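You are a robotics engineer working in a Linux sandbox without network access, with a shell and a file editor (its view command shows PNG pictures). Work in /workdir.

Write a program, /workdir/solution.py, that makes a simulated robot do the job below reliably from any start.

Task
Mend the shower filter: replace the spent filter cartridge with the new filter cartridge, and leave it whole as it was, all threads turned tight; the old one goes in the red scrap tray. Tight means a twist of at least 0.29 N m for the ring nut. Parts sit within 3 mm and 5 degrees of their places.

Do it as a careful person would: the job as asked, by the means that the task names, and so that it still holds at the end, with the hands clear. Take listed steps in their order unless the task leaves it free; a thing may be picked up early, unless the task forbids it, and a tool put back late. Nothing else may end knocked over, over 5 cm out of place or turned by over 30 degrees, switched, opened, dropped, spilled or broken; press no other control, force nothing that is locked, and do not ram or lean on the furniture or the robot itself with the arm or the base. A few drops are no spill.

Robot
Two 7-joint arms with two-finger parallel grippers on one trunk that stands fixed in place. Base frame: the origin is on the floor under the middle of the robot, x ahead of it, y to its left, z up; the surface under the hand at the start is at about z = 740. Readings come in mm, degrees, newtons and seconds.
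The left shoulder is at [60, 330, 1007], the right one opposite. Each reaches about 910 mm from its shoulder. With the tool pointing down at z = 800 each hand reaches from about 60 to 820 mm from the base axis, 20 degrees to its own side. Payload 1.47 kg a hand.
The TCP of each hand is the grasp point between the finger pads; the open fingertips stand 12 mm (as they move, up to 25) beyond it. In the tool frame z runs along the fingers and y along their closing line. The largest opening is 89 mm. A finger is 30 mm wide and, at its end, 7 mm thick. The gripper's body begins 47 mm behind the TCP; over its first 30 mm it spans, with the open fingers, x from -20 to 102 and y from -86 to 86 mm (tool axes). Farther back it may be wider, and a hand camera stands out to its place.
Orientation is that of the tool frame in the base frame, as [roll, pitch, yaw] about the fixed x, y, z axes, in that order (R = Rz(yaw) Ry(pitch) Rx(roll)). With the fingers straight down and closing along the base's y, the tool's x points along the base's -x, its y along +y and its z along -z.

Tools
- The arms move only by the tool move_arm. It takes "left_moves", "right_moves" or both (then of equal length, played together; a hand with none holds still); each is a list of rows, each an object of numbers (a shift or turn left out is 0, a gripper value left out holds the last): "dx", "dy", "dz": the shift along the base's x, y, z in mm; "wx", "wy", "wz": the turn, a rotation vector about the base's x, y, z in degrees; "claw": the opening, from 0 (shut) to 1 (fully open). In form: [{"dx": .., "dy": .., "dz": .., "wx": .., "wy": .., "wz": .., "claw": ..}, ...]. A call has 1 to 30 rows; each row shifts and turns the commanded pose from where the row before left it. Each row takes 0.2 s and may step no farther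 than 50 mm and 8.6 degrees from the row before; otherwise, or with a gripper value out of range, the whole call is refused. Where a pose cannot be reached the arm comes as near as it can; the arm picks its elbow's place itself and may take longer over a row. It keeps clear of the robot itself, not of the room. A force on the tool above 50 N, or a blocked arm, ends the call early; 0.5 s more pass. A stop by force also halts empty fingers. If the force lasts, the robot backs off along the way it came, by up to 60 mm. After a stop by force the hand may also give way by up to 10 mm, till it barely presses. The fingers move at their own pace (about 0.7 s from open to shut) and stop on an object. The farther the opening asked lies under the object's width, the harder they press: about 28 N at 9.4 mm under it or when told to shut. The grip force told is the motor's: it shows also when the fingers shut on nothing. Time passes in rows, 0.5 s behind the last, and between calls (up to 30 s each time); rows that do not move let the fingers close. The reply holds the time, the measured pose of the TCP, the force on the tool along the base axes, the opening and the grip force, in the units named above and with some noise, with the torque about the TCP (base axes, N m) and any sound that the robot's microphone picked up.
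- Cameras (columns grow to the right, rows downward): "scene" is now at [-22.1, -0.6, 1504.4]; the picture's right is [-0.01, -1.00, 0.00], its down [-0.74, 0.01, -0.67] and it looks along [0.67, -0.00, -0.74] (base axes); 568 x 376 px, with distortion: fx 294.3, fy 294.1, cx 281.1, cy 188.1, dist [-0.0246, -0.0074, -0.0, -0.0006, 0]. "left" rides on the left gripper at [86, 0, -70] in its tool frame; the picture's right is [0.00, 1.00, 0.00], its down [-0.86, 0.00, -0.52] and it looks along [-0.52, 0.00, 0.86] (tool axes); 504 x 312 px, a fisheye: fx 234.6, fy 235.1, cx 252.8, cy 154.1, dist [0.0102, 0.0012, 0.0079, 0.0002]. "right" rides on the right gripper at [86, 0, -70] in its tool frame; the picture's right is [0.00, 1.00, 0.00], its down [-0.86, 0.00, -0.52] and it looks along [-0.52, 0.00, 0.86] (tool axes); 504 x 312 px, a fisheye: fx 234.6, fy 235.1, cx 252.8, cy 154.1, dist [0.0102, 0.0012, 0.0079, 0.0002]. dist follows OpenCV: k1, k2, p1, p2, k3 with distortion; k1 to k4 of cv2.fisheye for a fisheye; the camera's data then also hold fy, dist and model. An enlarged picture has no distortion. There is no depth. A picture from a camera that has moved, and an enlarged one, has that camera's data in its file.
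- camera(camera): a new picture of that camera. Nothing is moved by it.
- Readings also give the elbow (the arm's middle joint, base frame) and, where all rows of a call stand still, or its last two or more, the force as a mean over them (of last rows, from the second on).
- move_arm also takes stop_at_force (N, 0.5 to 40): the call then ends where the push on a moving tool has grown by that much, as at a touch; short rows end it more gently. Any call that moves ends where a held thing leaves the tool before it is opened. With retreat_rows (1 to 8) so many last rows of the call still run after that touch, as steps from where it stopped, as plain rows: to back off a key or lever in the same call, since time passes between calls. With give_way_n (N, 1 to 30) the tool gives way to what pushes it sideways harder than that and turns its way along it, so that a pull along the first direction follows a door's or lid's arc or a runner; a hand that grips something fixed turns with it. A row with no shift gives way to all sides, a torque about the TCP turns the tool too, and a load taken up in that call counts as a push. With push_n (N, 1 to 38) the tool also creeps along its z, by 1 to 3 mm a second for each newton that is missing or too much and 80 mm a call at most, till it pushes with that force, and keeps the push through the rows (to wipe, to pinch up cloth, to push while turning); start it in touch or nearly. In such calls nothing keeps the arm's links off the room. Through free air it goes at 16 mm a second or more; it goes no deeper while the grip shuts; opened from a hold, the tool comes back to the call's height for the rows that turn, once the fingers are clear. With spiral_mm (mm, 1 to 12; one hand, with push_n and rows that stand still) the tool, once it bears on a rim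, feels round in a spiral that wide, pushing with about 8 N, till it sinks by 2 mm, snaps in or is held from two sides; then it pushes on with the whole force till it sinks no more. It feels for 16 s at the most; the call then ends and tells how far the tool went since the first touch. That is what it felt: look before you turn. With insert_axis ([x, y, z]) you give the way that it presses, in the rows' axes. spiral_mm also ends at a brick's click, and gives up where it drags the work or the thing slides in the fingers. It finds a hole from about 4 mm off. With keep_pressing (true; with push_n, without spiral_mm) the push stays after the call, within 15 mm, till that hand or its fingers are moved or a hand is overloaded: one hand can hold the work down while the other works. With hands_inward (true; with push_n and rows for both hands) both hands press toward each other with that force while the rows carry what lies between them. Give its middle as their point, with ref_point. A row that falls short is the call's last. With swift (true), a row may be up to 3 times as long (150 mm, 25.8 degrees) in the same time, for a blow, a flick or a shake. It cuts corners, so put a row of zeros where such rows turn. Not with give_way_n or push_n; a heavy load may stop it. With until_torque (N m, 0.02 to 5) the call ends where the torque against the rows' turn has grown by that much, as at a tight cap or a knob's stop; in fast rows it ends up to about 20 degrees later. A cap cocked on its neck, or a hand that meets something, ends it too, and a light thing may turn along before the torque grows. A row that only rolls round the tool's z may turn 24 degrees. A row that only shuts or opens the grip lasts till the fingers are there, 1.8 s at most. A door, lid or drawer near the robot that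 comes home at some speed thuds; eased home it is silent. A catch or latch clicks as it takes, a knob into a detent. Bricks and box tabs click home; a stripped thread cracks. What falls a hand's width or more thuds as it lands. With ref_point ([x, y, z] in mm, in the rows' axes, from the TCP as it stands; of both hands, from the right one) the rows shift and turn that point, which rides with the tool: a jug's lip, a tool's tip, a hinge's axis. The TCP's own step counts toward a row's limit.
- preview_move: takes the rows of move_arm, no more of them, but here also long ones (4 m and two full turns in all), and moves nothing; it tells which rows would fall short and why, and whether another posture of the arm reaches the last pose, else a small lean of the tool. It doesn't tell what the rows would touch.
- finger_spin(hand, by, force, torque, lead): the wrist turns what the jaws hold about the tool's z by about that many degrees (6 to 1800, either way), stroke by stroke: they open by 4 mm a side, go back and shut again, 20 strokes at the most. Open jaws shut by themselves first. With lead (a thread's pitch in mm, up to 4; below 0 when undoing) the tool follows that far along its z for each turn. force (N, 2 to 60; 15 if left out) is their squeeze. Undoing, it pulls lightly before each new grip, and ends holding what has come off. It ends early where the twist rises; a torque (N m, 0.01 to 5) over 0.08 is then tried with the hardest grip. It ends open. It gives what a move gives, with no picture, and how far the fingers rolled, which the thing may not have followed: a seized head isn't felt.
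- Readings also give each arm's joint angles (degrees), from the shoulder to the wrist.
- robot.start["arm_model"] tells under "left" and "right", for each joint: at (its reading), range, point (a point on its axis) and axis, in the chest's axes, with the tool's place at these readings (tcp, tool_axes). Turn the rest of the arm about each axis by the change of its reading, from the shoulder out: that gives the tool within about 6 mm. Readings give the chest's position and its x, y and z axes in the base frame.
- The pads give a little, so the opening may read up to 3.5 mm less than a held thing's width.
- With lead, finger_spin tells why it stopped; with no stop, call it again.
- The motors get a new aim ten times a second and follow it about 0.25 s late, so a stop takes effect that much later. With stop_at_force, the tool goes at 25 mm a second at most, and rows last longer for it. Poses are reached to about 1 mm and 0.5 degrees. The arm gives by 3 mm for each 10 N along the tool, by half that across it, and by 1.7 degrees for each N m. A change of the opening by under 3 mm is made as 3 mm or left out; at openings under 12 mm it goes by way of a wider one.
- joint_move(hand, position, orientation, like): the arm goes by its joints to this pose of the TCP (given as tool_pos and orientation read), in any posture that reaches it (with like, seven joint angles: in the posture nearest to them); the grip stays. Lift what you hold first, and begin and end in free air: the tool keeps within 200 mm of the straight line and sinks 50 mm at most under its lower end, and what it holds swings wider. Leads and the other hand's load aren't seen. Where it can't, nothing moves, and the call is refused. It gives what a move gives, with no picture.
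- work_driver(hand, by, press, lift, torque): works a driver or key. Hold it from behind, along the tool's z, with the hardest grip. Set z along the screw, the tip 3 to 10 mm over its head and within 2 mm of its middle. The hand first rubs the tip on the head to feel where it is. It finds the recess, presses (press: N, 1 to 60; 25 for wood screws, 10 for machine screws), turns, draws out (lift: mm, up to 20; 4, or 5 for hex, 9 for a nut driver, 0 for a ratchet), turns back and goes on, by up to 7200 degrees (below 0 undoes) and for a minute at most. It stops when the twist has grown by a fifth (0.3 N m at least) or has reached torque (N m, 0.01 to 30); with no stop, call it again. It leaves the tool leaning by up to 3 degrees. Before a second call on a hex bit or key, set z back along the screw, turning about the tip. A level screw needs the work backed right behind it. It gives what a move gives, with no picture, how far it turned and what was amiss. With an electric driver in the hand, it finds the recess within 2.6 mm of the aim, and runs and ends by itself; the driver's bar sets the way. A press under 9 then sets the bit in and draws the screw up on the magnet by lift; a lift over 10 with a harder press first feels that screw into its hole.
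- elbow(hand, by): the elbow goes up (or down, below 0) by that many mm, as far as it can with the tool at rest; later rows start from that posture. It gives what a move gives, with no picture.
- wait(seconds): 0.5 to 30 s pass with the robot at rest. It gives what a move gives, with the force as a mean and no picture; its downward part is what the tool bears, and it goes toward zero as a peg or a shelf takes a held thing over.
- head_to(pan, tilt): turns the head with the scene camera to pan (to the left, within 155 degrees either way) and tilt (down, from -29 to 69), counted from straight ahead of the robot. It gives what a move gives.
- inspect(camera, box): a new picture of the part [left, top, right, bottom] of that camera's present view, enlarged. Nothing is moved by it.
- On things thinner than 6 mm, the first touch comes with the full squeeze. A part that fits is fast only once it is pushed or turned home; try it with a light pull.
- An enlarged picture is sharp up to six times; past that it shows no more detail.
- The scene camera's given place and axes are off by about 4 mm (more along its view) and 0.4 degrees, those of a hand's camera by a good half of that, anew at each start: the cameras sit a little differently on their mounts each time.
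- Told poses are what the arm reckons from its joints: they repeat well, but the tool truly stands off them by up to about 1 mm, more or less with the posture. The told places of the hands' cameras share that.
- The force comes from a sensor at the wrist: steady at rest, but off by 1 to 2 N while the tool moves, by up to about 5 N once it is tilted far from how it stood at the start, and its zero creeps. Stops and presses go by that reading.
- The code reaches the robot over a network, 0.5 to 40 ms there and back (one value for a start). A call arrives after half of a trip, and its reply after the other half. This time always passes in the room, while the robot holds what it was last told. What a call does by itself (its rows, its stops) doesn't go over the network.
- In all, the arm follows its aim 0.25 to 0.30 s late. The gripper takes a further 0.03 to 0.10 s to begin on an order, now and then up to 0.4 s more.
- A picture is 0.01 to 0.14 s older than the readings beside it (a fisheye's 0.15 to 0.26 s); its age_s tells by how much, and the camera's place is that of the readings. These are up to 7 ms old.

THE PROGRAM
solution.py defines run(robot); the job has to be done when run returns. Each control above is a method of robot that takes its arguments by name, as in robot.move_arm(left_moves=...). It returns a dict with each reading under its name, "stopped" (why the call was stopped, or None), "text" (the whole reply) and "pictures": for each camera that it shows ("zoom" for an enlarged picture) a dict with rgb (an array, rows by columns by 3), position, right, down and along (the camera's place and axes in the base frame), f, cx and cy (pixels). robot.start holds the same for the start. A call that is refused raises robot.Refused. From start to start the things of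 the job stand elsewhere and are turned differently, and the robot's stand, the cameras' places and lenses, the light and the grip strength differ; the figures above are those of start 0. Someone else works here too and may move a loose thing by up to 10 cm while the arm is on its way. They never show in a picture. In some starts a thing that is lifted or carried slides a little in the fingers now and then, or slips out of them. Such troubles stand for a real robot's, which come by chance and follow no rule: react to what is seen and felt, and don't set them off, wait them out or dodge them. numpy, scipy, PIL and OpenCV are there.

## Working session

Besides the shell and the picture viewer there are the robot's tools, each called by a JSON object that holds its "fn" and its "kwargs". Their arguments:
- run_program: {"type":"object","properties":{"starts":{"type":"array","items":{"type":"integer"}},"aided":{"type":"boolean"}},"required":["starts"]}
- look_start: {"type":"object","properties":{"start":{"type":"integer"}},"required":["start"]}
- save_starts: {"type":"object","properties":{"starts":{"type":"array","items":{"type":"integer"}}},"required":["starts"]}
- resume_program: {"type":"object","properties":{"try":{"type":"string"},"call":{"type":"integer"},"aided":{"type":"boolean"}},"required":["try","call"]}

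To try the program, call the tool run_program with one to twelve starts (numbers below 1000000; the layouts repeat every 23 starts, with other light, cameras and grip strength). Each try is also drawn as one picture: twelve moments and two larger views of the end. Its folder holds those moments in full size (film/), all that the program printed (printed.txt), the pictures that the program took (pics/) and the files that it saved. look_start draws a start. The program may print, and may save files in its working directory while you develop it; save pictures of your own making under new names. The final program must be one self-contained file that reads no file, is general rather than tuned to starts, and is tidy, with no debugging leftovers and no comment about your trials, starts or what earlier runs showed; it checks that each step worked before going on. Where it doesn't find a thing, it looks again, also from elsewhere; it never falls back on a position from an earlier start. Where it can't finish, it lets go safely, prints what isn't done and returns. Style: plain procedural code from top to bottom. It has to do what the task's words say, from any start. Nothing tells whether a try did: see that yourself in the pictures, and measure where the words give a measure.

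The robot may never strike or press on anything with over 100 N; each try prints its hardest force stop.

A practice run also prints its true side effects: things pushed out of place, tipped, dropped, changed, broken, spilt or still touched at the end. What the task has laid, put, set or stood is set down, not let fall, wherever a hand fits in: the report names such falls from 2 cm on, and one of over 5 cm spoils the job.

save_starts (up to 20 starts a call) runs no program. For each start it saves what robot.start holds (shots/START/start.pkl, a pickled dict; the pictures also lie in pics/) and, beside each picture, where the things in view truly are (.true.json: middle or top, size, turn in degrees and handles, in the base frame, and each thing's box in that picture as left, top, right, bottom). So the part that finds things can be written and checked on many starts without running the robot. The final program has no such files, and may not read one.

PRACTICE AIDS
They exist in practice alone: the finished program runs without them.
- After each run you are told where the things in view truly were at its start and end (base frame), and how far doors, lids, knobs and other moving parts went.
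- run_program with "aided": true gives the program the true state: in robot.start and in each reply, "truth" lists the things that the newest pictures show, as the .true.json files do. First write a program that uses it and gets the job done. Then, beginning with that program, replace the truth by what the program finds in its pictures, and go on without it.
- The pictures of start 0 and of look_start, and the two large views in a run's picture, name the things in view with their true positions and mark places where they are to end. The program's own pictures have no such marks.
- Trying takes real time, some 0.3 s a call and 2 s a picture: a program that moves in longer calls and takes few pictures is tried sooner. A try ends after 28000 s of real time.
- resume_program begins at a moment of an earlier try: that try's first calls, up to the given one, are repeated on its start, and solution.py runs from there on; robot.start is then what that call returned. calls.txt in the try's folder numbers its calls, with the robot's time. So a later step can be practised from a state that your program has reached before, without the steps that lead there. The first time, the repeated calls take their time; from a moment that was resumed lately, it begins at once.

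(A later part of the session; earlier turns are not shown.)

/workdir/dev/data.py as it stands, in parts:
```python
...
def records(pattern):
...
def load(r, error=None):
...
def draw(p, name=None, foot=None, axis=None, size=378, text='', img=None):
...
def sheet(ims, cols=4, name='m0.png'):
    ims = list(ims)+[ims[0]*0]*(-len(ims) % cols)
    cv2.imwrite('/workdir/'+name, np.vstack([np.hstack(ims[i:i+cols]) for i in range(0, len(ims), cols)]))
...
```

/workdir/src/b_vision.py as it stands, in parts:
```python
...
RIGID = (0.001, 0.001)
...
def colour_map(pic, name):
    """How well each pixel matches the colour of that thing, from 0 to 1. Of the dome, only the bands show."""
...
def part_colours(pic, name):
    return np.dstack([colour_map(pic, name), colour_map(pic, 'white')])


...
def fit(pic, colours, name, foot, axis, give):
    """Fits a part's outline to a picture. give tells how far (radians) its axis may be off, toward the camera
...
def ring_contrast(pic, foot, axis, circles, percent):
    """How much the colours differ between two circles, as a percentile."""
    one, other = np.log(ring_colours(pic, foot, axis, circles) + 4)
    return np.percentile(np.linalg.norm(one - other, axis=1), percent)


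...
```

{"fn": "run_program", "kwargs": {"starts": [69,70,71,72,73,74,75,76,77,78,79,80], "aided": true}}

```text
start 69: the program ran to its end; ended at 1462 s after 882 calls; force stops 0; side effects: none; picture: runs/056_start69/film.png
truly, at the start (base frame, mm): new filter cartridge middle [541.0, -120.0, 776.0], turned -98.0 degrees; strainer ring middle [658.0, -100.0, 862.0], turned -90.0 degrees; clear filter dome middle [658.0, -100.0, 832.0], turned -90.0 degrees; ring nut middle [658.0, -100.0, 785.0], turned -90.0 degrees; spent filter cartridge middle [658.0, -100.0, 829.0], turned -90.0 degrees; scrap top [698.0, 160.0, 744.0], turned -90.0 degrees
truly, at the end (base frame, mm): new filter cartridge middle [658.0, -99.0, 829.0], turned -78.0 degrees; strainer ring middle [658.0, -99.0, 862.0], turned 165.0 degrees; clear filter dome middle [659.0, -100.0, 832.0], turned -40.0 degrees; ring nut middle [658.0, -100.0, 785.0], turned -29.0 degrees; spent filter cartridge middle [700.0, 163.0, 780.0], turned -89.0 degrees; scrap top [698.0, 160.0, 744.0], turned -90.0 degrees
MADE SLIP
Setback: the strainer ring slipped out of the fingers.
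Setback: the spent cartridge slipped out of the fingers.
MADE SLIP
Setback: the new cartridge slipped out of the fingers.
Setback: the strainer ring cannot be set down as it is held.
Setback: the strainer ring cannot be set down as it is held.
Setback: the strainer ring is not between the fingers.
Done: the cartridge is replaced and the ring nut is tight.
END t=1462 cpu=62 made slips=2

start 70: the program ran to its end; ended at 1431 s after 869 calls; force stops 0; side effects: none; picture: runs/056_start70/film.png
truly, at the start (base frame, mm): new filter cartridge middle [584.0, -243.0, 776.0], turned -133.0 degrees; strainer ring middle [658.0, -50.0, 862.0], turned -90.0 degrees; clear filter dome middle [658.0, -50.0, 832.0], turned -90.0 degrees; ring nut middle [658.0, -50.0, 785.0], turned -90.0 degrees; spent filter cartridge middle [658.0, -50.0, 829.0], turned -90.0 degrees; scrap top [698.0, 210.0, 744.0], turned -90.0 degrees
truly, at the end (base frame, mm): new filter cartridge middle [658.0, -50.0, 829.0], turned -126.0 degrees; strainer ring middle [658.0, -49.0, 862.0], turned 90.0 degrees; clear filter dome middle [658.0, -49.0, 832.0], turned -81.0 degrees; ring nut middle [658.0, -50.0, 785.0], turned -15.0 degrees; spent filter cartridge middle [700.0, 213.0, 780.0], turned -68.0 degrees; scrap top [698.0, 210.0, 744.0], turned -90.0 degrees
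MADE SLIP
Setback: the strainer ring slipped out of the fingers.
MADE SLIP
Setback: the strainer ring slipped out of the fingers.
Setback: the strainer ring cannot be set down as it is held.
Setback: the strainer ring cannot be set down as it is held.
Done: the cartridge is replaced and the ring nut is tight.
END t=1431 cpu=50 made slips=2

start 71: the program ran to its end; ended at 1311 s after 755 calls; force stops 0; side effects: none; picture: runs/056_start71/film.png
truly, at the start (base frame, mm): new filter cartridge middle [683.0, -28.0, 776.0], turned -20.0 degrees; strainer ring middle [708.0, 100.0, 862.0], turned -90.0 degrees; clear filter dome middle [708.0, 100.0, 832.0], turned -90.0 degrees; ring nut middle [708.0, 100.0, 785.0], turned -90.0 degrees; spent filter cartridge middle [708.0, 100.0, 829.0], turned -90.0 degrees; scrap top [748.0, 360.0, 744.0], turned -90.0 degrees
truly, at the end (base frame, mm): new filter cartridge middle [708.0, 100.0, 829.0], turned 21.0 degrees; strainer ring middle [709.0, 100.0, 862.0], turned -89.0 degrees; clear filter dome middle [707.0, 100.0, 832.0], turned -80.0 degrees; ring nut middle [708.0, 100.0, 785.0], turned -83.0 degrees; spent filter cartridge middle [750.0, 360.0, 780.0], turned -91.0 degrees; scrap top [748.0, 360.0, 744.0], turned -90.0 degrees
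MADE SLIP
Setback: the clear dome slipped out of the fingers.
MADE SLIP
Setback: the spent cartridge slipped out of the fingers.
Done: the cartridge is replaced and the ring nut is tight.
END t=1311 cpu=34 made slips=2

start 72: the program ran to its end; ended at 1598 s after 988 calls; force stops 0; side effects: none; picture: runs/056_start72/film.png
truly, at the start (base frame, mm): new filter cartridge middle [694.0, -258.0, 776.0], turned -10.0 degrees; strainer ring middle [658.0, -100.0, 862.0], turned -90.0 degrees; clear filter dome middle [658.0, -100.0, 832.0], turned -90.0 degrees; ring nut middle [658.0, -100.0, 785.0], turned -90.0 degrees; spent filter cartridge middle [658.0, -100.0, 829.0], turned -90.0 degrees; scrap top [698.0, 160.0, 744.0], turned -90.0 degrees; red scrap tray middle [698.0, 160.0, 752.0], turned -90.0 degrees
truly, at the end (base frame, mm): new filter cartridge middle [658.0, -99.0, 829.0], turned 5.0 degrees; strainer ring middle [658.0, -99.0, 862.0], turned -91.0 degrees; clear filter dome middle [659.0, -100.0, 832.0], turned -91.0 degrees; ring nut middle [658.0, -100.0, 785.0], turned -6.0 degrees; spent filter cartridge middle [696.0, 159.0, 780.0], turned -70.0 degrees; scrap top [698.0, 160.0, 744.0], turned -90.0 degrees
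Done: the cartridge is replaced and the ring nut is tight.
END t=1598 cpu=34 made slips=0

start 73: the program ran to its end; ended at 1286 s after 718 calls; force stops 0; side effects: none; picture: runs/056_start73/film.png
truly, at the start (base frame, mm): new filter cartridge middle [753.0, -70.0, 776.0], turned 124.0 degrees; strainer ring middle [658.0, 100.0, 862.0], turned -90.0 degrees; clear filter dome middle [658.0, 100.0, 832.0], turned -90.0 degrees; ring nut middle [658.0, 100.0, 785.0], turned -90.0 degrees; spent filter cartridge middle [658.0, 100.0, 829.0], turned -90.0 degrees; scrap top [698.0, 360.0, 744.0], turned -90.0 degrees
truly, at the end (base frame, mm): new filter cartridge middle [658.0, 100.0, 829.0], turned 159.0 degrees; strainer ring middle [659.0, 99.0, 862.0], turned -77.0 degrees; clear filter dome middle [659.0, 100.0, 832.0], turned -69.0 degrees; ring nut middle [658.0, 100.0, 785.0], turned 120.0 degrees; spent filter cartridge middle [701.0, 361.0, 780.0], turned -37.0 degrees; scrap top [698.0, 360.0, 744.0], turned -90.0 degrees
MADE SLIP
Setback: the strainer ring slipped out of the fingers.
MADE SLIP
Setback: the spent cartridge slipped out of the fingers.
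Done: the cartridge is replaced and the ring nut is tight.
END t=1286 cpu=40 made slips=2

start 74: the program ran to its end; ended at 888 s after 533 calls; force stops 0; side effects: none; picture: runs/056_start74/film.png
truly, at the start (base frame, mm): new filter cartridge middle [619.0, -207.0, 776.0], turned -156.0 degrees; strainer ring middle [658.0, 0.0, 862.0], turned -90.0 degrees; clear filter dome middle [658.0, 0.0, 832.0], turned -90.0 degrees; ring nut middle [658.0, 0.0, 785.0], turned -90.0 degrees; spent filter cartridge middle [658.0, 0.0, 829.0], turned -90.0 degrees; scrap top [698.0, 260.0, 744.0], turned -90.0 degrees
truly, at the end (base frame, mm): new filter cartridge middle [659.0, 0.0, 829.0], turned -130.0 degrees; strainer ring middle [659.0, 0.0, 862.0], turned -86.0 degrees; clear filter dome middle [587.0, 51.0, 767.0], turned 168.0 degrees; ring nut middle [582.0, 63.0, 768.0], turned 20.0 degrees; spent filter cartridge middle [700.0, 264.0, 780.0], turned -67.0 degrees; scrap top [698.0, 260.0, 744.0], turned -90.0 degrees
MADE SLIP
Setback: the clear dome slipped out of the fingers.
Setback: no hand can take the clear dome.
Setback: no hand can take the clear dome.
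Setback: no hand can take the clear dome.
Setback: no hand can take the clear dome.
Setback: no hand can take the clear dome.
Setback: no hand can take the clear dome.
Setback: no hand can take the clear dome.
Setback: no hand can take the clear dome.
Setback: no hand can take the clear dome.
Setback: no hand can take the clear dome.
Setback: no hand can take the clear dome.
Setback: no hand can take the clear dome.
Setback: no hand can take the clear dome.
Setback: no hand can take the clear dome.
Setback: no hand can take the clear dome.
Setback: no hand can take the clear dome.
Setback: no hand can take the clear dome.
Setback: no hand can take the clear dome.
Setback: no hand can take the clear dome.
Not done: the clear dome is not in its place; the ring nut is not in its place; the ring nut is not 
END t=721 cpu=221 made slips=1

start 75: the program ran to its end; ended at 1235 s after 697 calls; force stops 0; side effects: none; picture: runs/056_start75/film.png
truly, at the start (base frame, mm): new filter cartridge middle [548.0, -92.0, 776.0], turned 82.0 degrees; strainer ring middle [658.0, 100.0, 862.0], turned -90.0 degrees; clear filter dome middle [658.0, 100.0, 832.0], turned -90.0 degrees; ring nut middle [658.0, 100.0, 785.0], turned -90.0 degrees; spent filter cartridge middle [658.0, 100.0, 829.0], turned -90.0 degrees; scrap top [698.0, 360.0, 744.0], turned -90.0 degrees
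truly, at the end (base frame, mm): new filter cartridge middle [658.0, 100.0, 829.0], turned 147.0 degrees; strainer ring middle [658.0, 99.0, 862.0], turned -89.0 degrees; clear filter dome middle [658.0, 100.0, 832.0], turned -80.0 degrees; ring nut middle [658.0, 100.0, 785.0], turned -81.0 degrees; spent filter cartridge middle [700.0, 360.0, 780.0], turned -96.0 degrees; scrap top [698.0, 360.0, 744.0], turned -90.0 degrees
MADE SLIP
Setback: the spent cartridge slipped out of the fingers.
MADE SLIP
Setback: the new cartridge slipped out of the fingers.
Done: the cartridge is replaced and the ring nut is tight.
END t=1235 cpu=38 made slips=2

start 76: the program ran to its end; ended at 1332 s after 760 calls; force stops 0; side effects: none; picture: runs/056_start76/film.png
truly, at the start (base frame, mm): new filter cartridge middle [820.0, -86.0, 776.0], turned -18.0 degrees; strainer ring middle [708.0, -150.0, 862.0], turned -90.0 degrees; clear filter dome middle [708.0, -150.0, 832.0], turned -90.0 degrees; ring nut middle [708.0, -150.0, 785.0], turned -90.0 degrees; spent filter cartridge middle [708.0, -150.0, 829.0], turned -90.0 degrees; scrap top [748.0, 110.0, 744.0], turned -90.0 degrees; red scrap tray middle [748.0, 110.0, 752.0], turned -90.0 degrees
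truly, at the end (base frame, mm): new filter cartridge middle [708.0, -150.0, 829.0], turned 177.0 degrees; strainer ring middle [708.0, -149.0, 862.0], turned -61.0 degrees; clear filter dome middle [708.0, -149.0, 832.0], turned -91.0 degrees; ring nut middle [708.0, -150.0, 785.0], turned -89.0 degrees; spent filter cartridge middle [744.0, 111.0, 780.0], turned -179.0 degrees; scrap top [748.0, 111.0, 744.0], turned -90.0 degrees
MADE SLIP
Setback: the spent cartridge slipped out of the fingers.
MADE SLIP
Setback: the new cartridge slipped out of the fingers.
Done: the cartridge is replaced and the ring nut is tight.
END t=1332 cpu=48 made slips=2

start 77: the program ran to its end; ended at 1296 s after 749 calls; force stops 0; side effects: none; picture: runs/056_start77/film.png
truly, at the start (base frame, mm): new filter cartridge middle [737.0, -17.0, 776.0], turned 3.0 degrees; strainer ring middle [658.0, 100.0, 862.0], turned -90.0 degrees; clear filter dome middle [658.0, 100.0, 832.0], turned -90.0 degrees; ring nut middle [658.0, 100.0, 785.0], turned -90.0 degrees; spent filter cartridge middle [658.0, 100.0, 829.0], turned -90.0 degrees; scrap top [698.0, 360.0, 744.0], turned -90.0 degrees
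truly, at the end (base frame, mm): new filter cartridge middle [658.0, 100.0, 829.0], turned 19.0 degrees; strainer ring middle [658.0, 99.0, 862.0], turned -70.0 degrees; clear filter dome middle [659.0, 100.0, 832.0], turned -80.0 degrees; ring nut middle [658.0, 100.0, 785.0], turned 52.0 degrees; spent filter cartridge middle [706.0, 366.0, 760.0], turned -1.0 degrees; scrap top [698.0, 360.0, 744.0], turned -90.0 degrees
MADE SLIP
Setback: the spent cartridge slipped out of the fingers.
MADE SLIP
Setback: the spent cartridge slipped out of the fingers.
Done: the cartridge is replaced and the ring nut is tight.
END t=1296 cpu=48 made slips=2

start 78: the program ran to its end; ended at 1329 s after 739 calls; force stops 0; side effects: none; picture: runs/056_start78/film.png
truly, at the start (base frame, mm): new filter cartridge middle [687.0, 210.0, 776.0], turned -121.0 degrees; strainer ring middle [708.0, 100.0, 862.0], turned -90.0 degrees; clear filter dome middle [708.0, 100.0, 832.0], turned -90.0 degrees; ring nut middle [708.0, 100.0, 785.0], turned -90.0 degrees; spent filter cartridge middle [708.0, 100.0, 829.0], turned -90.0 degrees; scrap top [748.0, 360.0, 744.0], turned -90.0 degrees
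truly, at the end (base frame, mm): new filter cartridge middle [707.0, 100.0, 829.0], turned -134.0 degrees; strainer ring middle [708.0, 101.0, 862.0], turned -91.0 degrees; clear filter dome middle [708.0, 101.0, 832.0], turned -91.0 degrees; ring nut middle [708.0, 100.0, 785.0], turned -24.0 degrees; spent filter cartridge middle [749.0, 362.0, 780.0], turned -78.0 degrees; scrap top [748.0, 360.0, 744.0], turned -90.0 degrees
Done: the cartridge is replaced and the ring nut is tight.
END t=1329 cpu=29 made slips=0

start 79: the program ran to its end; ended at 1252 s after 692 calls; force stops 0; side effects: none; picture: runs/056_start79/film.png
truly, at the start (base frame, mm): new filter cartridge middle [587.0, -195.0, 776.0], turned 10.0 degrees; strainer ring middle [658.0, -100.0, 862.0], turned -90.0 degrees; clear filter dome middle [658.0, -100.0, 832.0], turned -90.0 degrees; ring nut middle [658.0, -100.0, 785.0], turned -90.0 degrees; spent filter cartridge middle [658.0, -100.0, 829.0], turned -90.0 degrees; scrap top [698.0, 160.0, 744.0], turned -90.0 degrees; red scrap tray middle [698.0, 160.0, 752.0], turned -90.0 degrees
truly, at the end (base frame, mm): new filter cartridge middle [658.0, -100.0, 829.0], turned -4.0 degrees; strainer ring middle [659.0, -100.0, 862.0], turned -90.0 degrees; clear filter dome middle [659.0, -99.0, 832.0], turned -91.0 degrees; ring nut middle [658.0, -100.0, 785.0], turned -92.0 degrees; spent filter cartridge middle [701.0, 163.0, 780.0], turned 52.0 degrees; scrap top [698.0, 160.0, 744.0], turned -90.0 degrees
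MADE SLIP
Setback: the spent cartridge slipped out of the fingers.
Done: the cartridge is replaced and the ring nut is tight.
END t=1252 cpu=36 made slips=1

start 80: the program ran to its end; ended at 1539 s after 904 calls; force stops 0; side effects: none; picture: runs/056_start80/film.png
truly, at the start (base frame, mm): new filter cartridge middle [560.0, 57.0, 776.0], turned 28.0 degrees; strainer ring middle [658.0, 100.0, 862.0], turned -90.0 degrees; clear filter dome middle [658.0, 100.0, 832.0], turned -90.0 degrees; ring nut middle [658.0, 100.0, 785.0], turned -90.0 degrees; spent filter cartridge middle [658.0, 100.0, 829.0], turned -90.0 degrees; scrap top [698.0, 360.0, 744.0], turned -90.0 degrees; red scrap tray middle [698.0, 360.0, 752.0], turned -90.0 degrees
truly, at the end (base frame, mm): new filter cartridge middle [658.0, 101.0, 829.0], turned -22.0 degrees; strainer ring middle [657.0, 101.0, 862.0], turned 91.0 degrees; clear filter dome middle [658.0, 101.0, 832.0], turned -28.0 degrees; ring nut middle [658.0, 100.0, 785.0], turned 16.0 degrees; spent filter cartridge middle [698.0, 362.0, 780.0], turned 145.0 degrees; scrap top [698.0, 362.0, 744.0], turned -91.0 degrees
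MADE SLIP
Setback: the clear dome slipped out of the fingers.
Setback: the strainer ring slipped out of the fingers.
MADE SLIP
Setback: the spent cartridge slipped out of the fingers.
Setback: the new cartridge did not go down.
Setback: the strainer ring cannot be set down as it is held.
Done: the cartridge is replaced and the ring nut is tight.
END t=1539 cpu=58 made slips=2
```

```bash
cd /workdir; sed -n '/MADE SLIP/,$p' runs/056_start74/log.txt | cut -c1-190 | head -40; grep -B6 "MADE SLIP" runs/056_start74/log.txt | cut -c1-190
```

```text
   MADE SLIP
Setback: the clear dome slipped out of the fingers.
== stock call 402 t=666 free
   #83 s ident old at [700. 263. 780.] seen 0.80 [705.1 267.  740.3] tilt 0 head -109 | true [700.0, 264.0, 780.0] tilt 0 err [ 5.1  3.  -3.7]
   #84 s ident dome at [605.  49. 762.] seen 0.47 [612.4 -27.3 760.5] tilt 84 head 110 | true [594.0, 26.0, 766.0] tilt 96 err [ 2.5 -9.9 -0.5]
   #85 s ident dome at [658.   0. 833.] seen 0.12 [662.5   0.2 740.3] tilt 0 head -125 | true [594.0, 26.0, 766.0] tilt 96 err [ 68.5 -25.8  20.8]
   #86 s ident dome at [615.  -9. 762.] seen 0.48 [592.7  10.1 772.1] tilt 96 head -69 | true [594.0, 26.0, 766.0] tilt 96 err [ 15.1 -59.1   1.4]
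   #87 s ident dome at [651.  18. 762.] seen 0.42 [593.7   8.8 771.1] tilt 96 head -69 | true [594.0, 26.0, 766.0] tilt 96 err [ 16.  -60.5   0.4]
   #88 s ident dome at [942. 489. 762.] seen 0.23 [876.9 444.3 740.3] tilt 0 head 79 | true [594.0, 26.0, 766.0] tilt 96 err [282.9 418.3  20.8]
   #89 s ident dome at [735. -33. 762.] seen 0.13 [662.3  -0.3 740.3] tilt 0 head 18 | true [594.0, 26.0, 766.0] tilt 96 err [ 68.3 -26.3  20.8]
   #90 s ident dome at [657. -27. 762.] seen 0.46 [592.   10.2 772.7] tilt 96 head -69 | true [594.0, 26.0, 766.0] tilt 96 err [ 14.3 -59.1   1.7]
   #91 s ident dome at [582.  57. 762.] seen 0.47 [612.4 -27.2 760.5] tilt 84 head 110 | true [594.0, 26.0, 766.0] tilt 96 err [ 2.5 -9.8 -0.4]
   #92 s ident dome at [741. -78. 762.] seen 0.19 [717.7 -32.7 740.3] tilt 0 head 3 | true [594.0, 26.0, 766.0] tilt 96 err [123.7 -58.7  20.8]
   #93 s ident nut at [605.  49. 762.] seen 0.62 [582.4  57.2 769.2] tilt 89 head -74 | true [586.0, 48.0, 768.0] tilt 90 err [-1.   0.6  1.4]
   #94 s ident nut at [658.   0. 785.] seen 0.28 [632.2  47.9 771.8] tilt 100 head 105 | true [586.0, 48.0, 768.0] tilt 90 err [43.9  8.4  2.3]
   #95 s ident nut at [576.  42. 762.] seen 0.60 [587.4  39.7 769.2] tilt 90 head 107 | true [586.0, 48.0, 768.0] tilt 90 err [-1.2  0.3  1.3]
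   #96 s ident nut at [621.  54. 762.] seen 0.66 [582.4  57.3 769.2] tilt 90 head -74 | true [586.0, 48.0, 768.0] tilt 90 err [-1.   0.6  1.3]
   tray [700.5 264.  744.3] [698.0, 260.0, 744.0] {'old': 'tray', 'new': 'filter', 'strainer': 'filter', 'dome': 'table', 'nut': 'table'}
shove dome None
Setback: no hand can take the clear dome.
== stock call 420 t=670 free
   #99 s ident old at [700. 263. 780.] seen 0.81 [705.2 267.  740.3] tilt 0 head -85 | true [700.0, 264.0, 780.0] tilt 0 err [ 5.2  3.  -3.7]
   #100 s ident dome at [609. -33. 762.] seen 0.47 [592.7  10.2 772.1] tilt 96 head -69 | true [594.0, 26.0, 766.0] tilt 96 err [ 15.3 -59.    1.4]
   #101 s ident dome at [658.   0. 833.] seen 0.14 [662.3   2.3 740.3] tilt 0 head 40 | true [594.0, 26.0, 766.0] tilt 96 err [ 68.3 -23.7  20.8]
   #102 s ident dome at [612.  -9. 762.] seen 0.47 [592.4  10.2 772.3] tilt 96 head -69 | true [594.0, 26.0, 766.0] tilt 96 err [ 14.9 -59.    1.5]
   #103 s ident dome at [648.  18. 762.] seen 0.42 [594.4   8.8 770.5] tilt 95 head -69 | true [594.0, 26.0, 766.0] tilt 96 err [ 16.9 -60.4   0.1]
   #104 s ident dome at [942. 489. 762.] seen 0.21 [874.9 446.8 740.3] tilt 0 head 48 | true [594.0, 26.0, 766.0] tilt 96 err [280.9 420.8  20.8]
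   #105 s ident dome at [735. -33. 762.] seen 0.14 [662.3  -0.2 740.3] tilt 0 head 17 | true [594.0, 26.0, 766.0] tilt 96 err [ 68.3 -26.2  20.8]
   #106 s ident dome at [654. -27. 762.] seen 0.47 [591.6   9.5 773. ] tilt 96 head -70 | true [594.0, 26.0, 766.0] tilt 96 err [ 13.8 -59.8   1.9]
   #107 s ident dome at [582.  57. 762.] seen 0.47 [612.4 -27.2 760.5] tilt 84 head 110 | true [594.0, 26.0, 766.0] tilt 96 err [ 2.5 -9.8 -0.4]
   #108 s ident dome at [741. -78. 762.] seen 0.19 [717.7 -32.6 740.3] tilt 0 head -4 | true [594.0, 26.0, 766.0] tilt 96 err [123.7 -58.6  20.8]
   #109 s ident nut at [585.  49. 769.] seen 0.64 [582.6  57.2 769.2] tilt 89 head -74 | true [586.0, 48.0, 768.0] tilt 90 err [-0.8  0.5  1.3]
   tray [700.5 264.  744.3] [698.0, 260.0, 744.0] {'old': 'tray', 'new': 'filter', 'strainer': 'filter', 'dome': 'table', 'nut': 'table'}
shove dome ('left', array([591.2, -87.3, 776.7,  20.2,  10. ]), array([604.8,  -8.4, 776.7,  20.2,  10. ]))
== stock call 439 t=713 free
   #112 s ident old at [700. 263. 780.] seen 0.80 [705.2 267.  740.3] tilt 0 head -91 | true [700.0, 264.0, 780.0] tilt 0 err [ 5.2  3.  -3.7]
   #113 s ident dome at [596.  16. 762.] seen 0.95 [608.5  -0.3 760.3] tilt 83 head 113 | true [587.0, 51.0, 767.0] tilt 98 err [ 3.3 -9.  -0.8]
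   #114 s ident nut at [585.  49. 769.] seen 0.62 [583.8  55.1 769.2] tilt 89 head 110 | true [582.0, 63.0, 768.0] tilt 90 err [-1.3  0.5  1.3]
   #115 s ident nut at [570.  57. 762.] seen 0.65 [584.2  55.  769.3] tilt 90 head 110 | true [582.0, 63.0, 768.0] tilt 90 err [-0.9  0.4  1.3]
   tray [700.5 264.  744.3] [698.0, 260.0, 744.0] {'old': 'tray', 'new': 'filter', 'strainer': 'filter', 'dome': 'table', 'nut': 'table'}
   #77 s ident nut at [531. 120. 749.] seen 0.47 [530.5 122.3 740.3] tilt 0 head -138 | true [531.0, 121.0, 749.0] tilt 0 err [-0.5  1.3  0.3]
   tray [700.5 264.  744.3] [698.0, 260.0, 744.0] {'old': 'tray', 'new': 'filter', 'strainer': 'filter', 'dome': 'table', 'nut': 'table'}
pick_up t=642 dome left [523.5 118.1 805.5  19.   35. ] twist 44 hold 54
   #78 l dome seen 0.92 [530.7 120.8 740.5] tilt 0.1 moved [-0.2  0.1  0.2] | true [531.0, 121.0, 786.0] tilt 0 err [-0.4 -0.3  1. ]
   #79 l dome seen 0.74 [530.6 120.6 740.4] tilt 0.1 moved [-0.1 -0.2 -0.1] | true [531.0, 121.0, 786.0] tilt 0 err [-0.5 -0.5  0.9]
   #80 l dome seen 0.82 [531.8 120.3 770.1] tilt 0.2 moved [ 0.9 -0.4  0. ] | true [532.0, 121.0, 816.0] tilt 0 err [-0.3 -0.6  0.6]
   MADE SLIP
```

View /workdir/runs/056_start74/film.png

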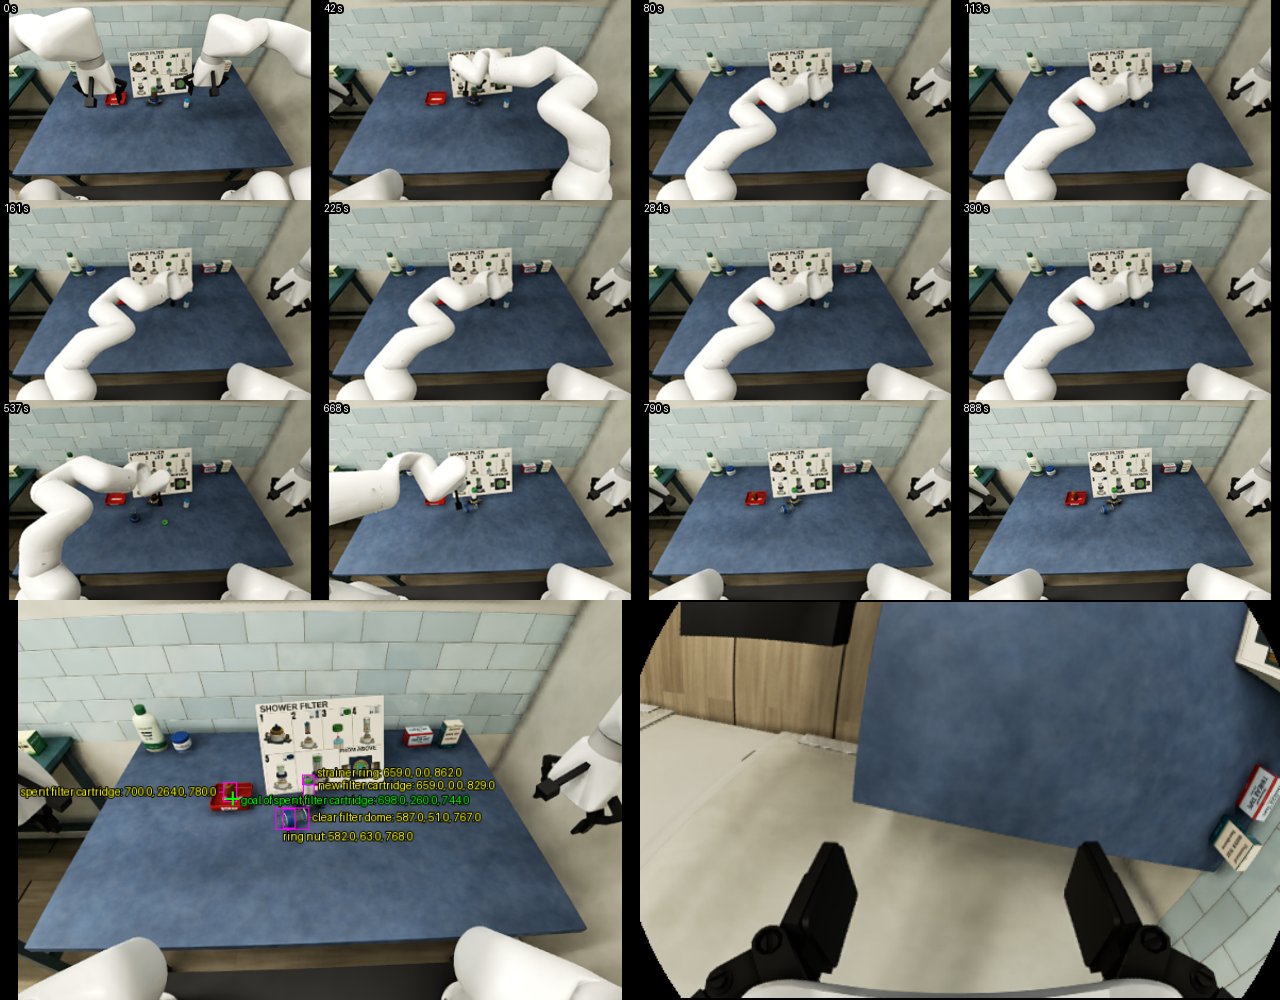

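```bash
cd /workdir/dev && cat > e64.py <<'EOF'
from data import *
ims = []
for r in records('056_start74'):
    if r['n'] in (84, 86, 113, 114):
        p = load(r); foot, axis = r['out']; name = r['ident']
        flange = [(23.3, 1.5), (27, -2.5)]
        ims.append(draw(p, name, foot, axis, size=700, text='#%d %.2f %.2f' % (r['n'], ring_contrast(p, foot, axis, flange, 50), ring_contrast(p, foot+103.3*axis, -axis, flange, 50))))
sheet(ims[:1]+ims[2:3], 2)
EOF
python3 e64.py; cd ..; python3 - <<'EOF'
import glob,re
for d in ['056_start69','056_start70','056_start80']:
    for s in open(f'runs/{d}/log.txt').read().split('== stock'):
        if 'cannot be set' in s or 'not between' in s or 'not go down' in s:
            print(d, s.split('\n')[0])
            print('\n'.join(l[:150] for l in s[s.index('pick_up'):].split('\n')))
EOF
```

```text
056_start69  call 433 t=684 free
pick_up t=691 strainer right [ 468.4 -154.8  772.7  -20.9   40. ] twist 44 hold 20.5
   #98 r strainer seen 0.98 [ 480.4 -158.9  755.6] tilt 180.0 moved [0.5 0.2 0.1] | true [480.0, -160.0, 747.0] tilt 180 err [0.4 1.1 1.6]
   #99 r strainer seen 0.90 [ 481.4 -159.6  755.3] tilt 180.0 moved [ 1.  -0.7 -0.3] | true [480.0, -160.0, 747.0] tilt 180 err [1.4 0.4 1.3]
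   #100 r strainer seen 0.73 [ 480.4 -159.1  773.5] tilt 179.9 moved [-0.7 -0.1 -0.1] | true [480.0, -159.0, 765.0] tilt 180 err [ 0.4 -0.1  1.5]
Setback: the strainer ring cannot be set down as it is held.
put_aside t=712 
   #101 r strainer seen 0.74 [ 480.2 -158.9  773.5] tilt 179.5 moved [-0.3  0.3  0. ] | true [480.0, -159.0, 765.0] tilt 180 err [0.3 0.1 1.5]
Setback: the strainer ring cannot be set down as it is held.
put_aside t=714 
let_go t=720 [ 450.9 -219.5  773.6  -28.2   40.1]
   #102 r strainer seen 0.98 [ 461.9 -224.1  756.1] tilt 179.6 moved [1.3 0.9 0.5] 

056_start69  call 463 t=723 free
pick_up t=727 strainer right [ 450.3 -220.4  773.2  -18.2   40. ] twist 34 hold 20.5
   #109 r strainer seen 0.98 [ 460.8 -224.6  755.5] tilt 179.6 moved [-1.1 -0.5 -0.5] 
   #110 r strainer seen 0.26 None | true [528.0, -212.0, 747.0] tilt 180
Setback: the strainer ring is not between the fingers.

056_start70  call 354 t=587 free
pick_up t=593 strainer right [ 451.  -175.7  771.4  -12.4   40. ] twist 34 hold 20.5
   #76 r strainer seen 0.97 [ 464.5 -179.1  753.8] tilt 180.0 moved [ 1.5 -0.8 -0.3] 
   #77 r strainer seen 0.87 [ 464.9 -179.2  753.8] tilt 180.0 moved [ 0.4 -0.1 -0.3] 
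   #78 r strainer seen 0.71 [ 464.2 -179.4  772.2] tilt 179.8 moved [-1.1  0.5 -0.1] | true [464.0, -179.0, 765.0] tilt 180 err [ 0.2 -0.4  0.2]
Setback: the strainer ring cannot be set down as it is held.
put_aside t=614 
   #79 r strainer seen 0.71 [ 464.4 -179.7  772.2] tilt 179.7 moved [ 0.1 -0.  -0. ] | true [464.0, -179.0, 765.0] tilt 179 err [ 0.4 -0.7  0.2]
Setback: the strainer ring cannot be set down as it is held.
put_aside t=616 
let_go t=622 [ 450.6 -220.1  770.7  -17.7   40.3]
   #80 r strainer seen 0.96 [ 461.7 -223.1  753.9] tilt 179.5 moved [ 0.3  0.1 -0.4] 

056_start80  call 346 t=600 free
pick_up t=605 new left [555.9  53.7 794.9  24.4  25. ] twist 53 hold 42
   #76 l new seen 0.89 [560.7  56.6 739.6] tilt 0.0 moved [-0.9  0.3 -0.1] | true [560.0, 57.0, 776.0] tilt 0 err [ 0.6 -0.5 -0.4]
   #77 l new seen 0.54 [560.6  57.2 739.5] tilt 0.0 moved [-0.1  0.6 -0.2] | true [560.0, 57.0, 776.0] tilt 0 err [ 0.6  0.2 -0.5]
   #78 l new seen 0.44 [561.2  55.6 757.3] tilt 0.1 moved [ 0.1 -0.4 -0.2] | true [561.0, 56.0, 793.0] tilt 1 err [ 0.2 -0.3  0.3]
   #79 l new seen 0.42 [661.5 100.8 828.6] tilt 9.2 moved [ 3.1  0.3 -5.3] | true [658.0, 100.0, 870.0] tilt 0 err [ 9.1  2.  -5.8]
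   #80 l new seen 0.36 [658.1 101.3 835. ] tilt 0.2 moved [0.1 0.4 0.2] | true [648.0, 99.0, 875.0] tilt 9 err [10.   2.2 -4. ]
lower t=636 [639.2  96.7 850.8  12.   34.2] twist 34 now [638.4  96.9 893.   12.2  34.2] held [16.8 -0.3 58.8] False
   #81 l new seen 0.38 [663.  101.8 831.9] tilt 0.1 moved [ 5.1  1.  -2. ] | true [648.0, 99.0, 874.0] tilt 13 err [15.   2.8 -6.1]
lower t=652 [634.1  95.7 852.8  12.   34.2] twist 34 now [634.2  95.6 892.1  11.9  34.3] held [13.7 -0.4 63.3] False
   #82 l new seen 0.39 [658.9  99.9 834.5] tilt 0.1 moved [-0.1  0.4  0.2] | true [644.0, 97.0, 877.0] tilt 13 err [14.9  3.  -6.5]
lower t=667 [635.7  95.3 852.6  12.   34.2] twist 34 now [635.9  95.1 894.3  11.9  34.3] held [13.6  0.1 63.2] False
   #83 l new seen 0.41 [660.2 100.3 834.2] tilt 0.3 moved [ 0.1 -0.3 -0.2] | true [645.0, 97.0, 876.0] tilt 13 err [15.   3.2 -5.8]
lower t=683 [632.6  95.6 852.9  12.   34.2] twist 34 now [632.7  95.6 894.3  12.2  34.2] held [13.7 -0.3 63.4] False
   #84 l new seen 0.39 [656.9 100.7 835.5] tilt 0.3 moved [ 0.3  0.2 -0.1] | true [642.0, 98.0, 878.0] tilt 13 err [14.8  2.8 -6.5]
lower t=699 [633.8  96.9 852.9  12.   34.2] twist 34 now [633.8  97.3 895.1  12.3  33.8] held [13.4 -0.2 63.6] False
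   #85 l new seen 0.41 [658.  102.5 835. ] tilt 0.4 moved [-0.6  0.1 -0.1] | true [642.0, 99.0, 877.0] tilt 13 err [15.8  3.3 -6. ]
lower t=715 [634.4  93.8 853.   12.   34.2] twist 34 now [635.   93.7 895.   11.8  34. ] held [13.9  0.  63.4] False
Setback: the new cartridge did not go down.
put_aside t=728 
   #86 l new seen 0.42 [658.1  98.8 833.8] tilt 0.2 moved [-0.3 -0.  -0.2] | true [643.0, 95.0, 876.0] tilt 13 err [15.   3.7 -6.2]
   #87 l new seen 0.38 [449.  180.7 754.5] tilt 0.4 moved [-0.6  0.  -2.1] | true [434.0, 177.0, 797.0] tilt 13 err [14.8  3.5 -6.5]
lower t=737 [427.3 175.  802.4  12.   34.2] twist 35 now [427.6 174.8 817.9  12.1  34.1] held [16.   0.2 64.9] False
let_go t=740 [427.9 174.3 798.6  12.1  34.1]
   #88 l new seen 0.95 [450.  178.1 739.4] tilt 0.1 moved [-0.4 -1.3 -0.4] | true [449.0, 178.0, 776.0] tilt 0 err [ 1.1  0.1 -0.6]

056_start80  call 464 t=784 free
pick_up t=789 strainer right [574.1 -59.  770.9  -5.9  40. ] twist 34 hold 20.5
   #107 r strainer seen 0.97 [584.6 -59.8 753.9] tilt 180.0 moved [-1.7  0.4  0.2] | true [584.0, -60.0, 747.0] tilt 180 err [ 0.6  0.2 -0.1]
   #108 r strainer seen 0.88 [585.  -60.1 753.8] tilt 180.0 moved [ 0.3 -0.3 -0.1] | true [584.0, -60.0, 747.0] tilt 180 err [ 1.  -0.1 -0.2]
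   #109 r strainer seen 0.68 [583.7 -59.3 771.7] tilt 180.0 moved [-0.7  0.1  0.2] | true [584.0, -60.0, 765.0] tilt 180 err [-0.3  0.7 -0.3]
Setback: the strainer ring cannot be set down as it is held.
put_aside t=812 
   #110 r strainer seen 0.68 [583.9 -59.3 771.7] tilt 179.9 moved [ 0.  -0.  -0.1] | true [584.0, -60.0, 765.0] tilt 180 err [-0.1  0.7 -0.3]
   #111 r strainer seen 0.53 [533.5 -85.5 769. ] tilt 89.7 moved [-0.9  0.9 -5.3] | true [531.0, -81.0, 774.0] tilt 90 err [-1.6  1.2 -5. ]
lower t=821 [ 544.5 -100.3  773.2  -55.   -50.2] twist 80 now [ 544.9 -100.7  786.2  -54.8  -50.4] held [-1.6 -0.2 24.7] False
let_go t=824 [ 545.3 -100.6  768.   -54.9  -50. ]
   #112 r strainer seen 1.00 [534.2 -88.7 757. ] tilt 90.2 moved [-0.5 -2.6  0.7] | true [530.0, -83.0, 757.0] tilt 90 err [ 0.2 -0.  -0.1]
```

View /workdir/m0.png

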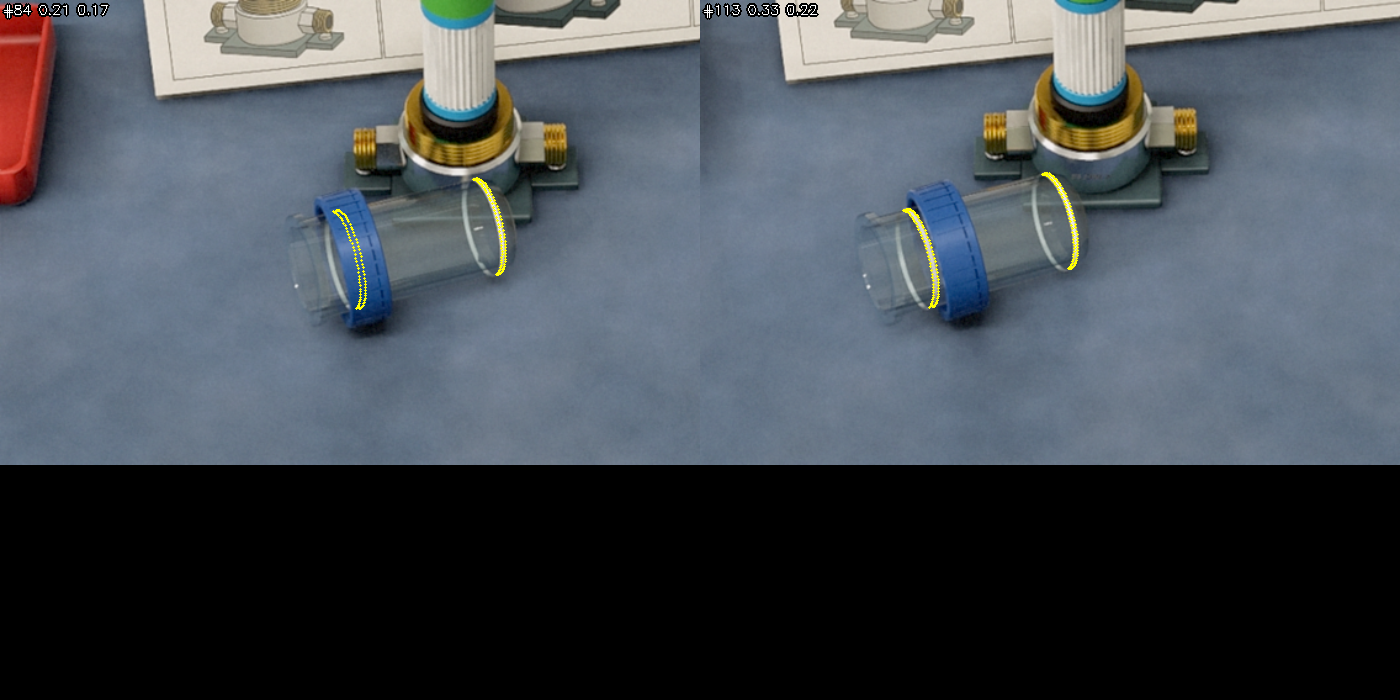

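```bash
cd /workdir/dev && cat > e65.py <<'EOF'
from data import *
ims = []
for r in records('056_start80'):
    if r['n'] in (78, 79, 81):
        p = load(r); foot, axis = r['out']; name = r['name']
        ims.append(draw(p, name, foot, axis, size=510, text='#%d' % (r['n'])))
        ims.append(draw(p, name, r['foot'], r['axis'], size=510, text='prior', img=np.maximum(colour_map(p, 'new'), .5*colour_map(p, 'white'))))
        if r['n'] == 79:
            c = part_colours(p, name); print(fit(p, c, name, r['foot'], r['axis'], RIGID))
sheet(ims[::2]+ims[1::2], 3)
EOF
python3 e65.py
```

```text
(np.float64(0.3257860982955763), array([658.64, 100.36, 833.55]), array([0., 0., 1.]))
```

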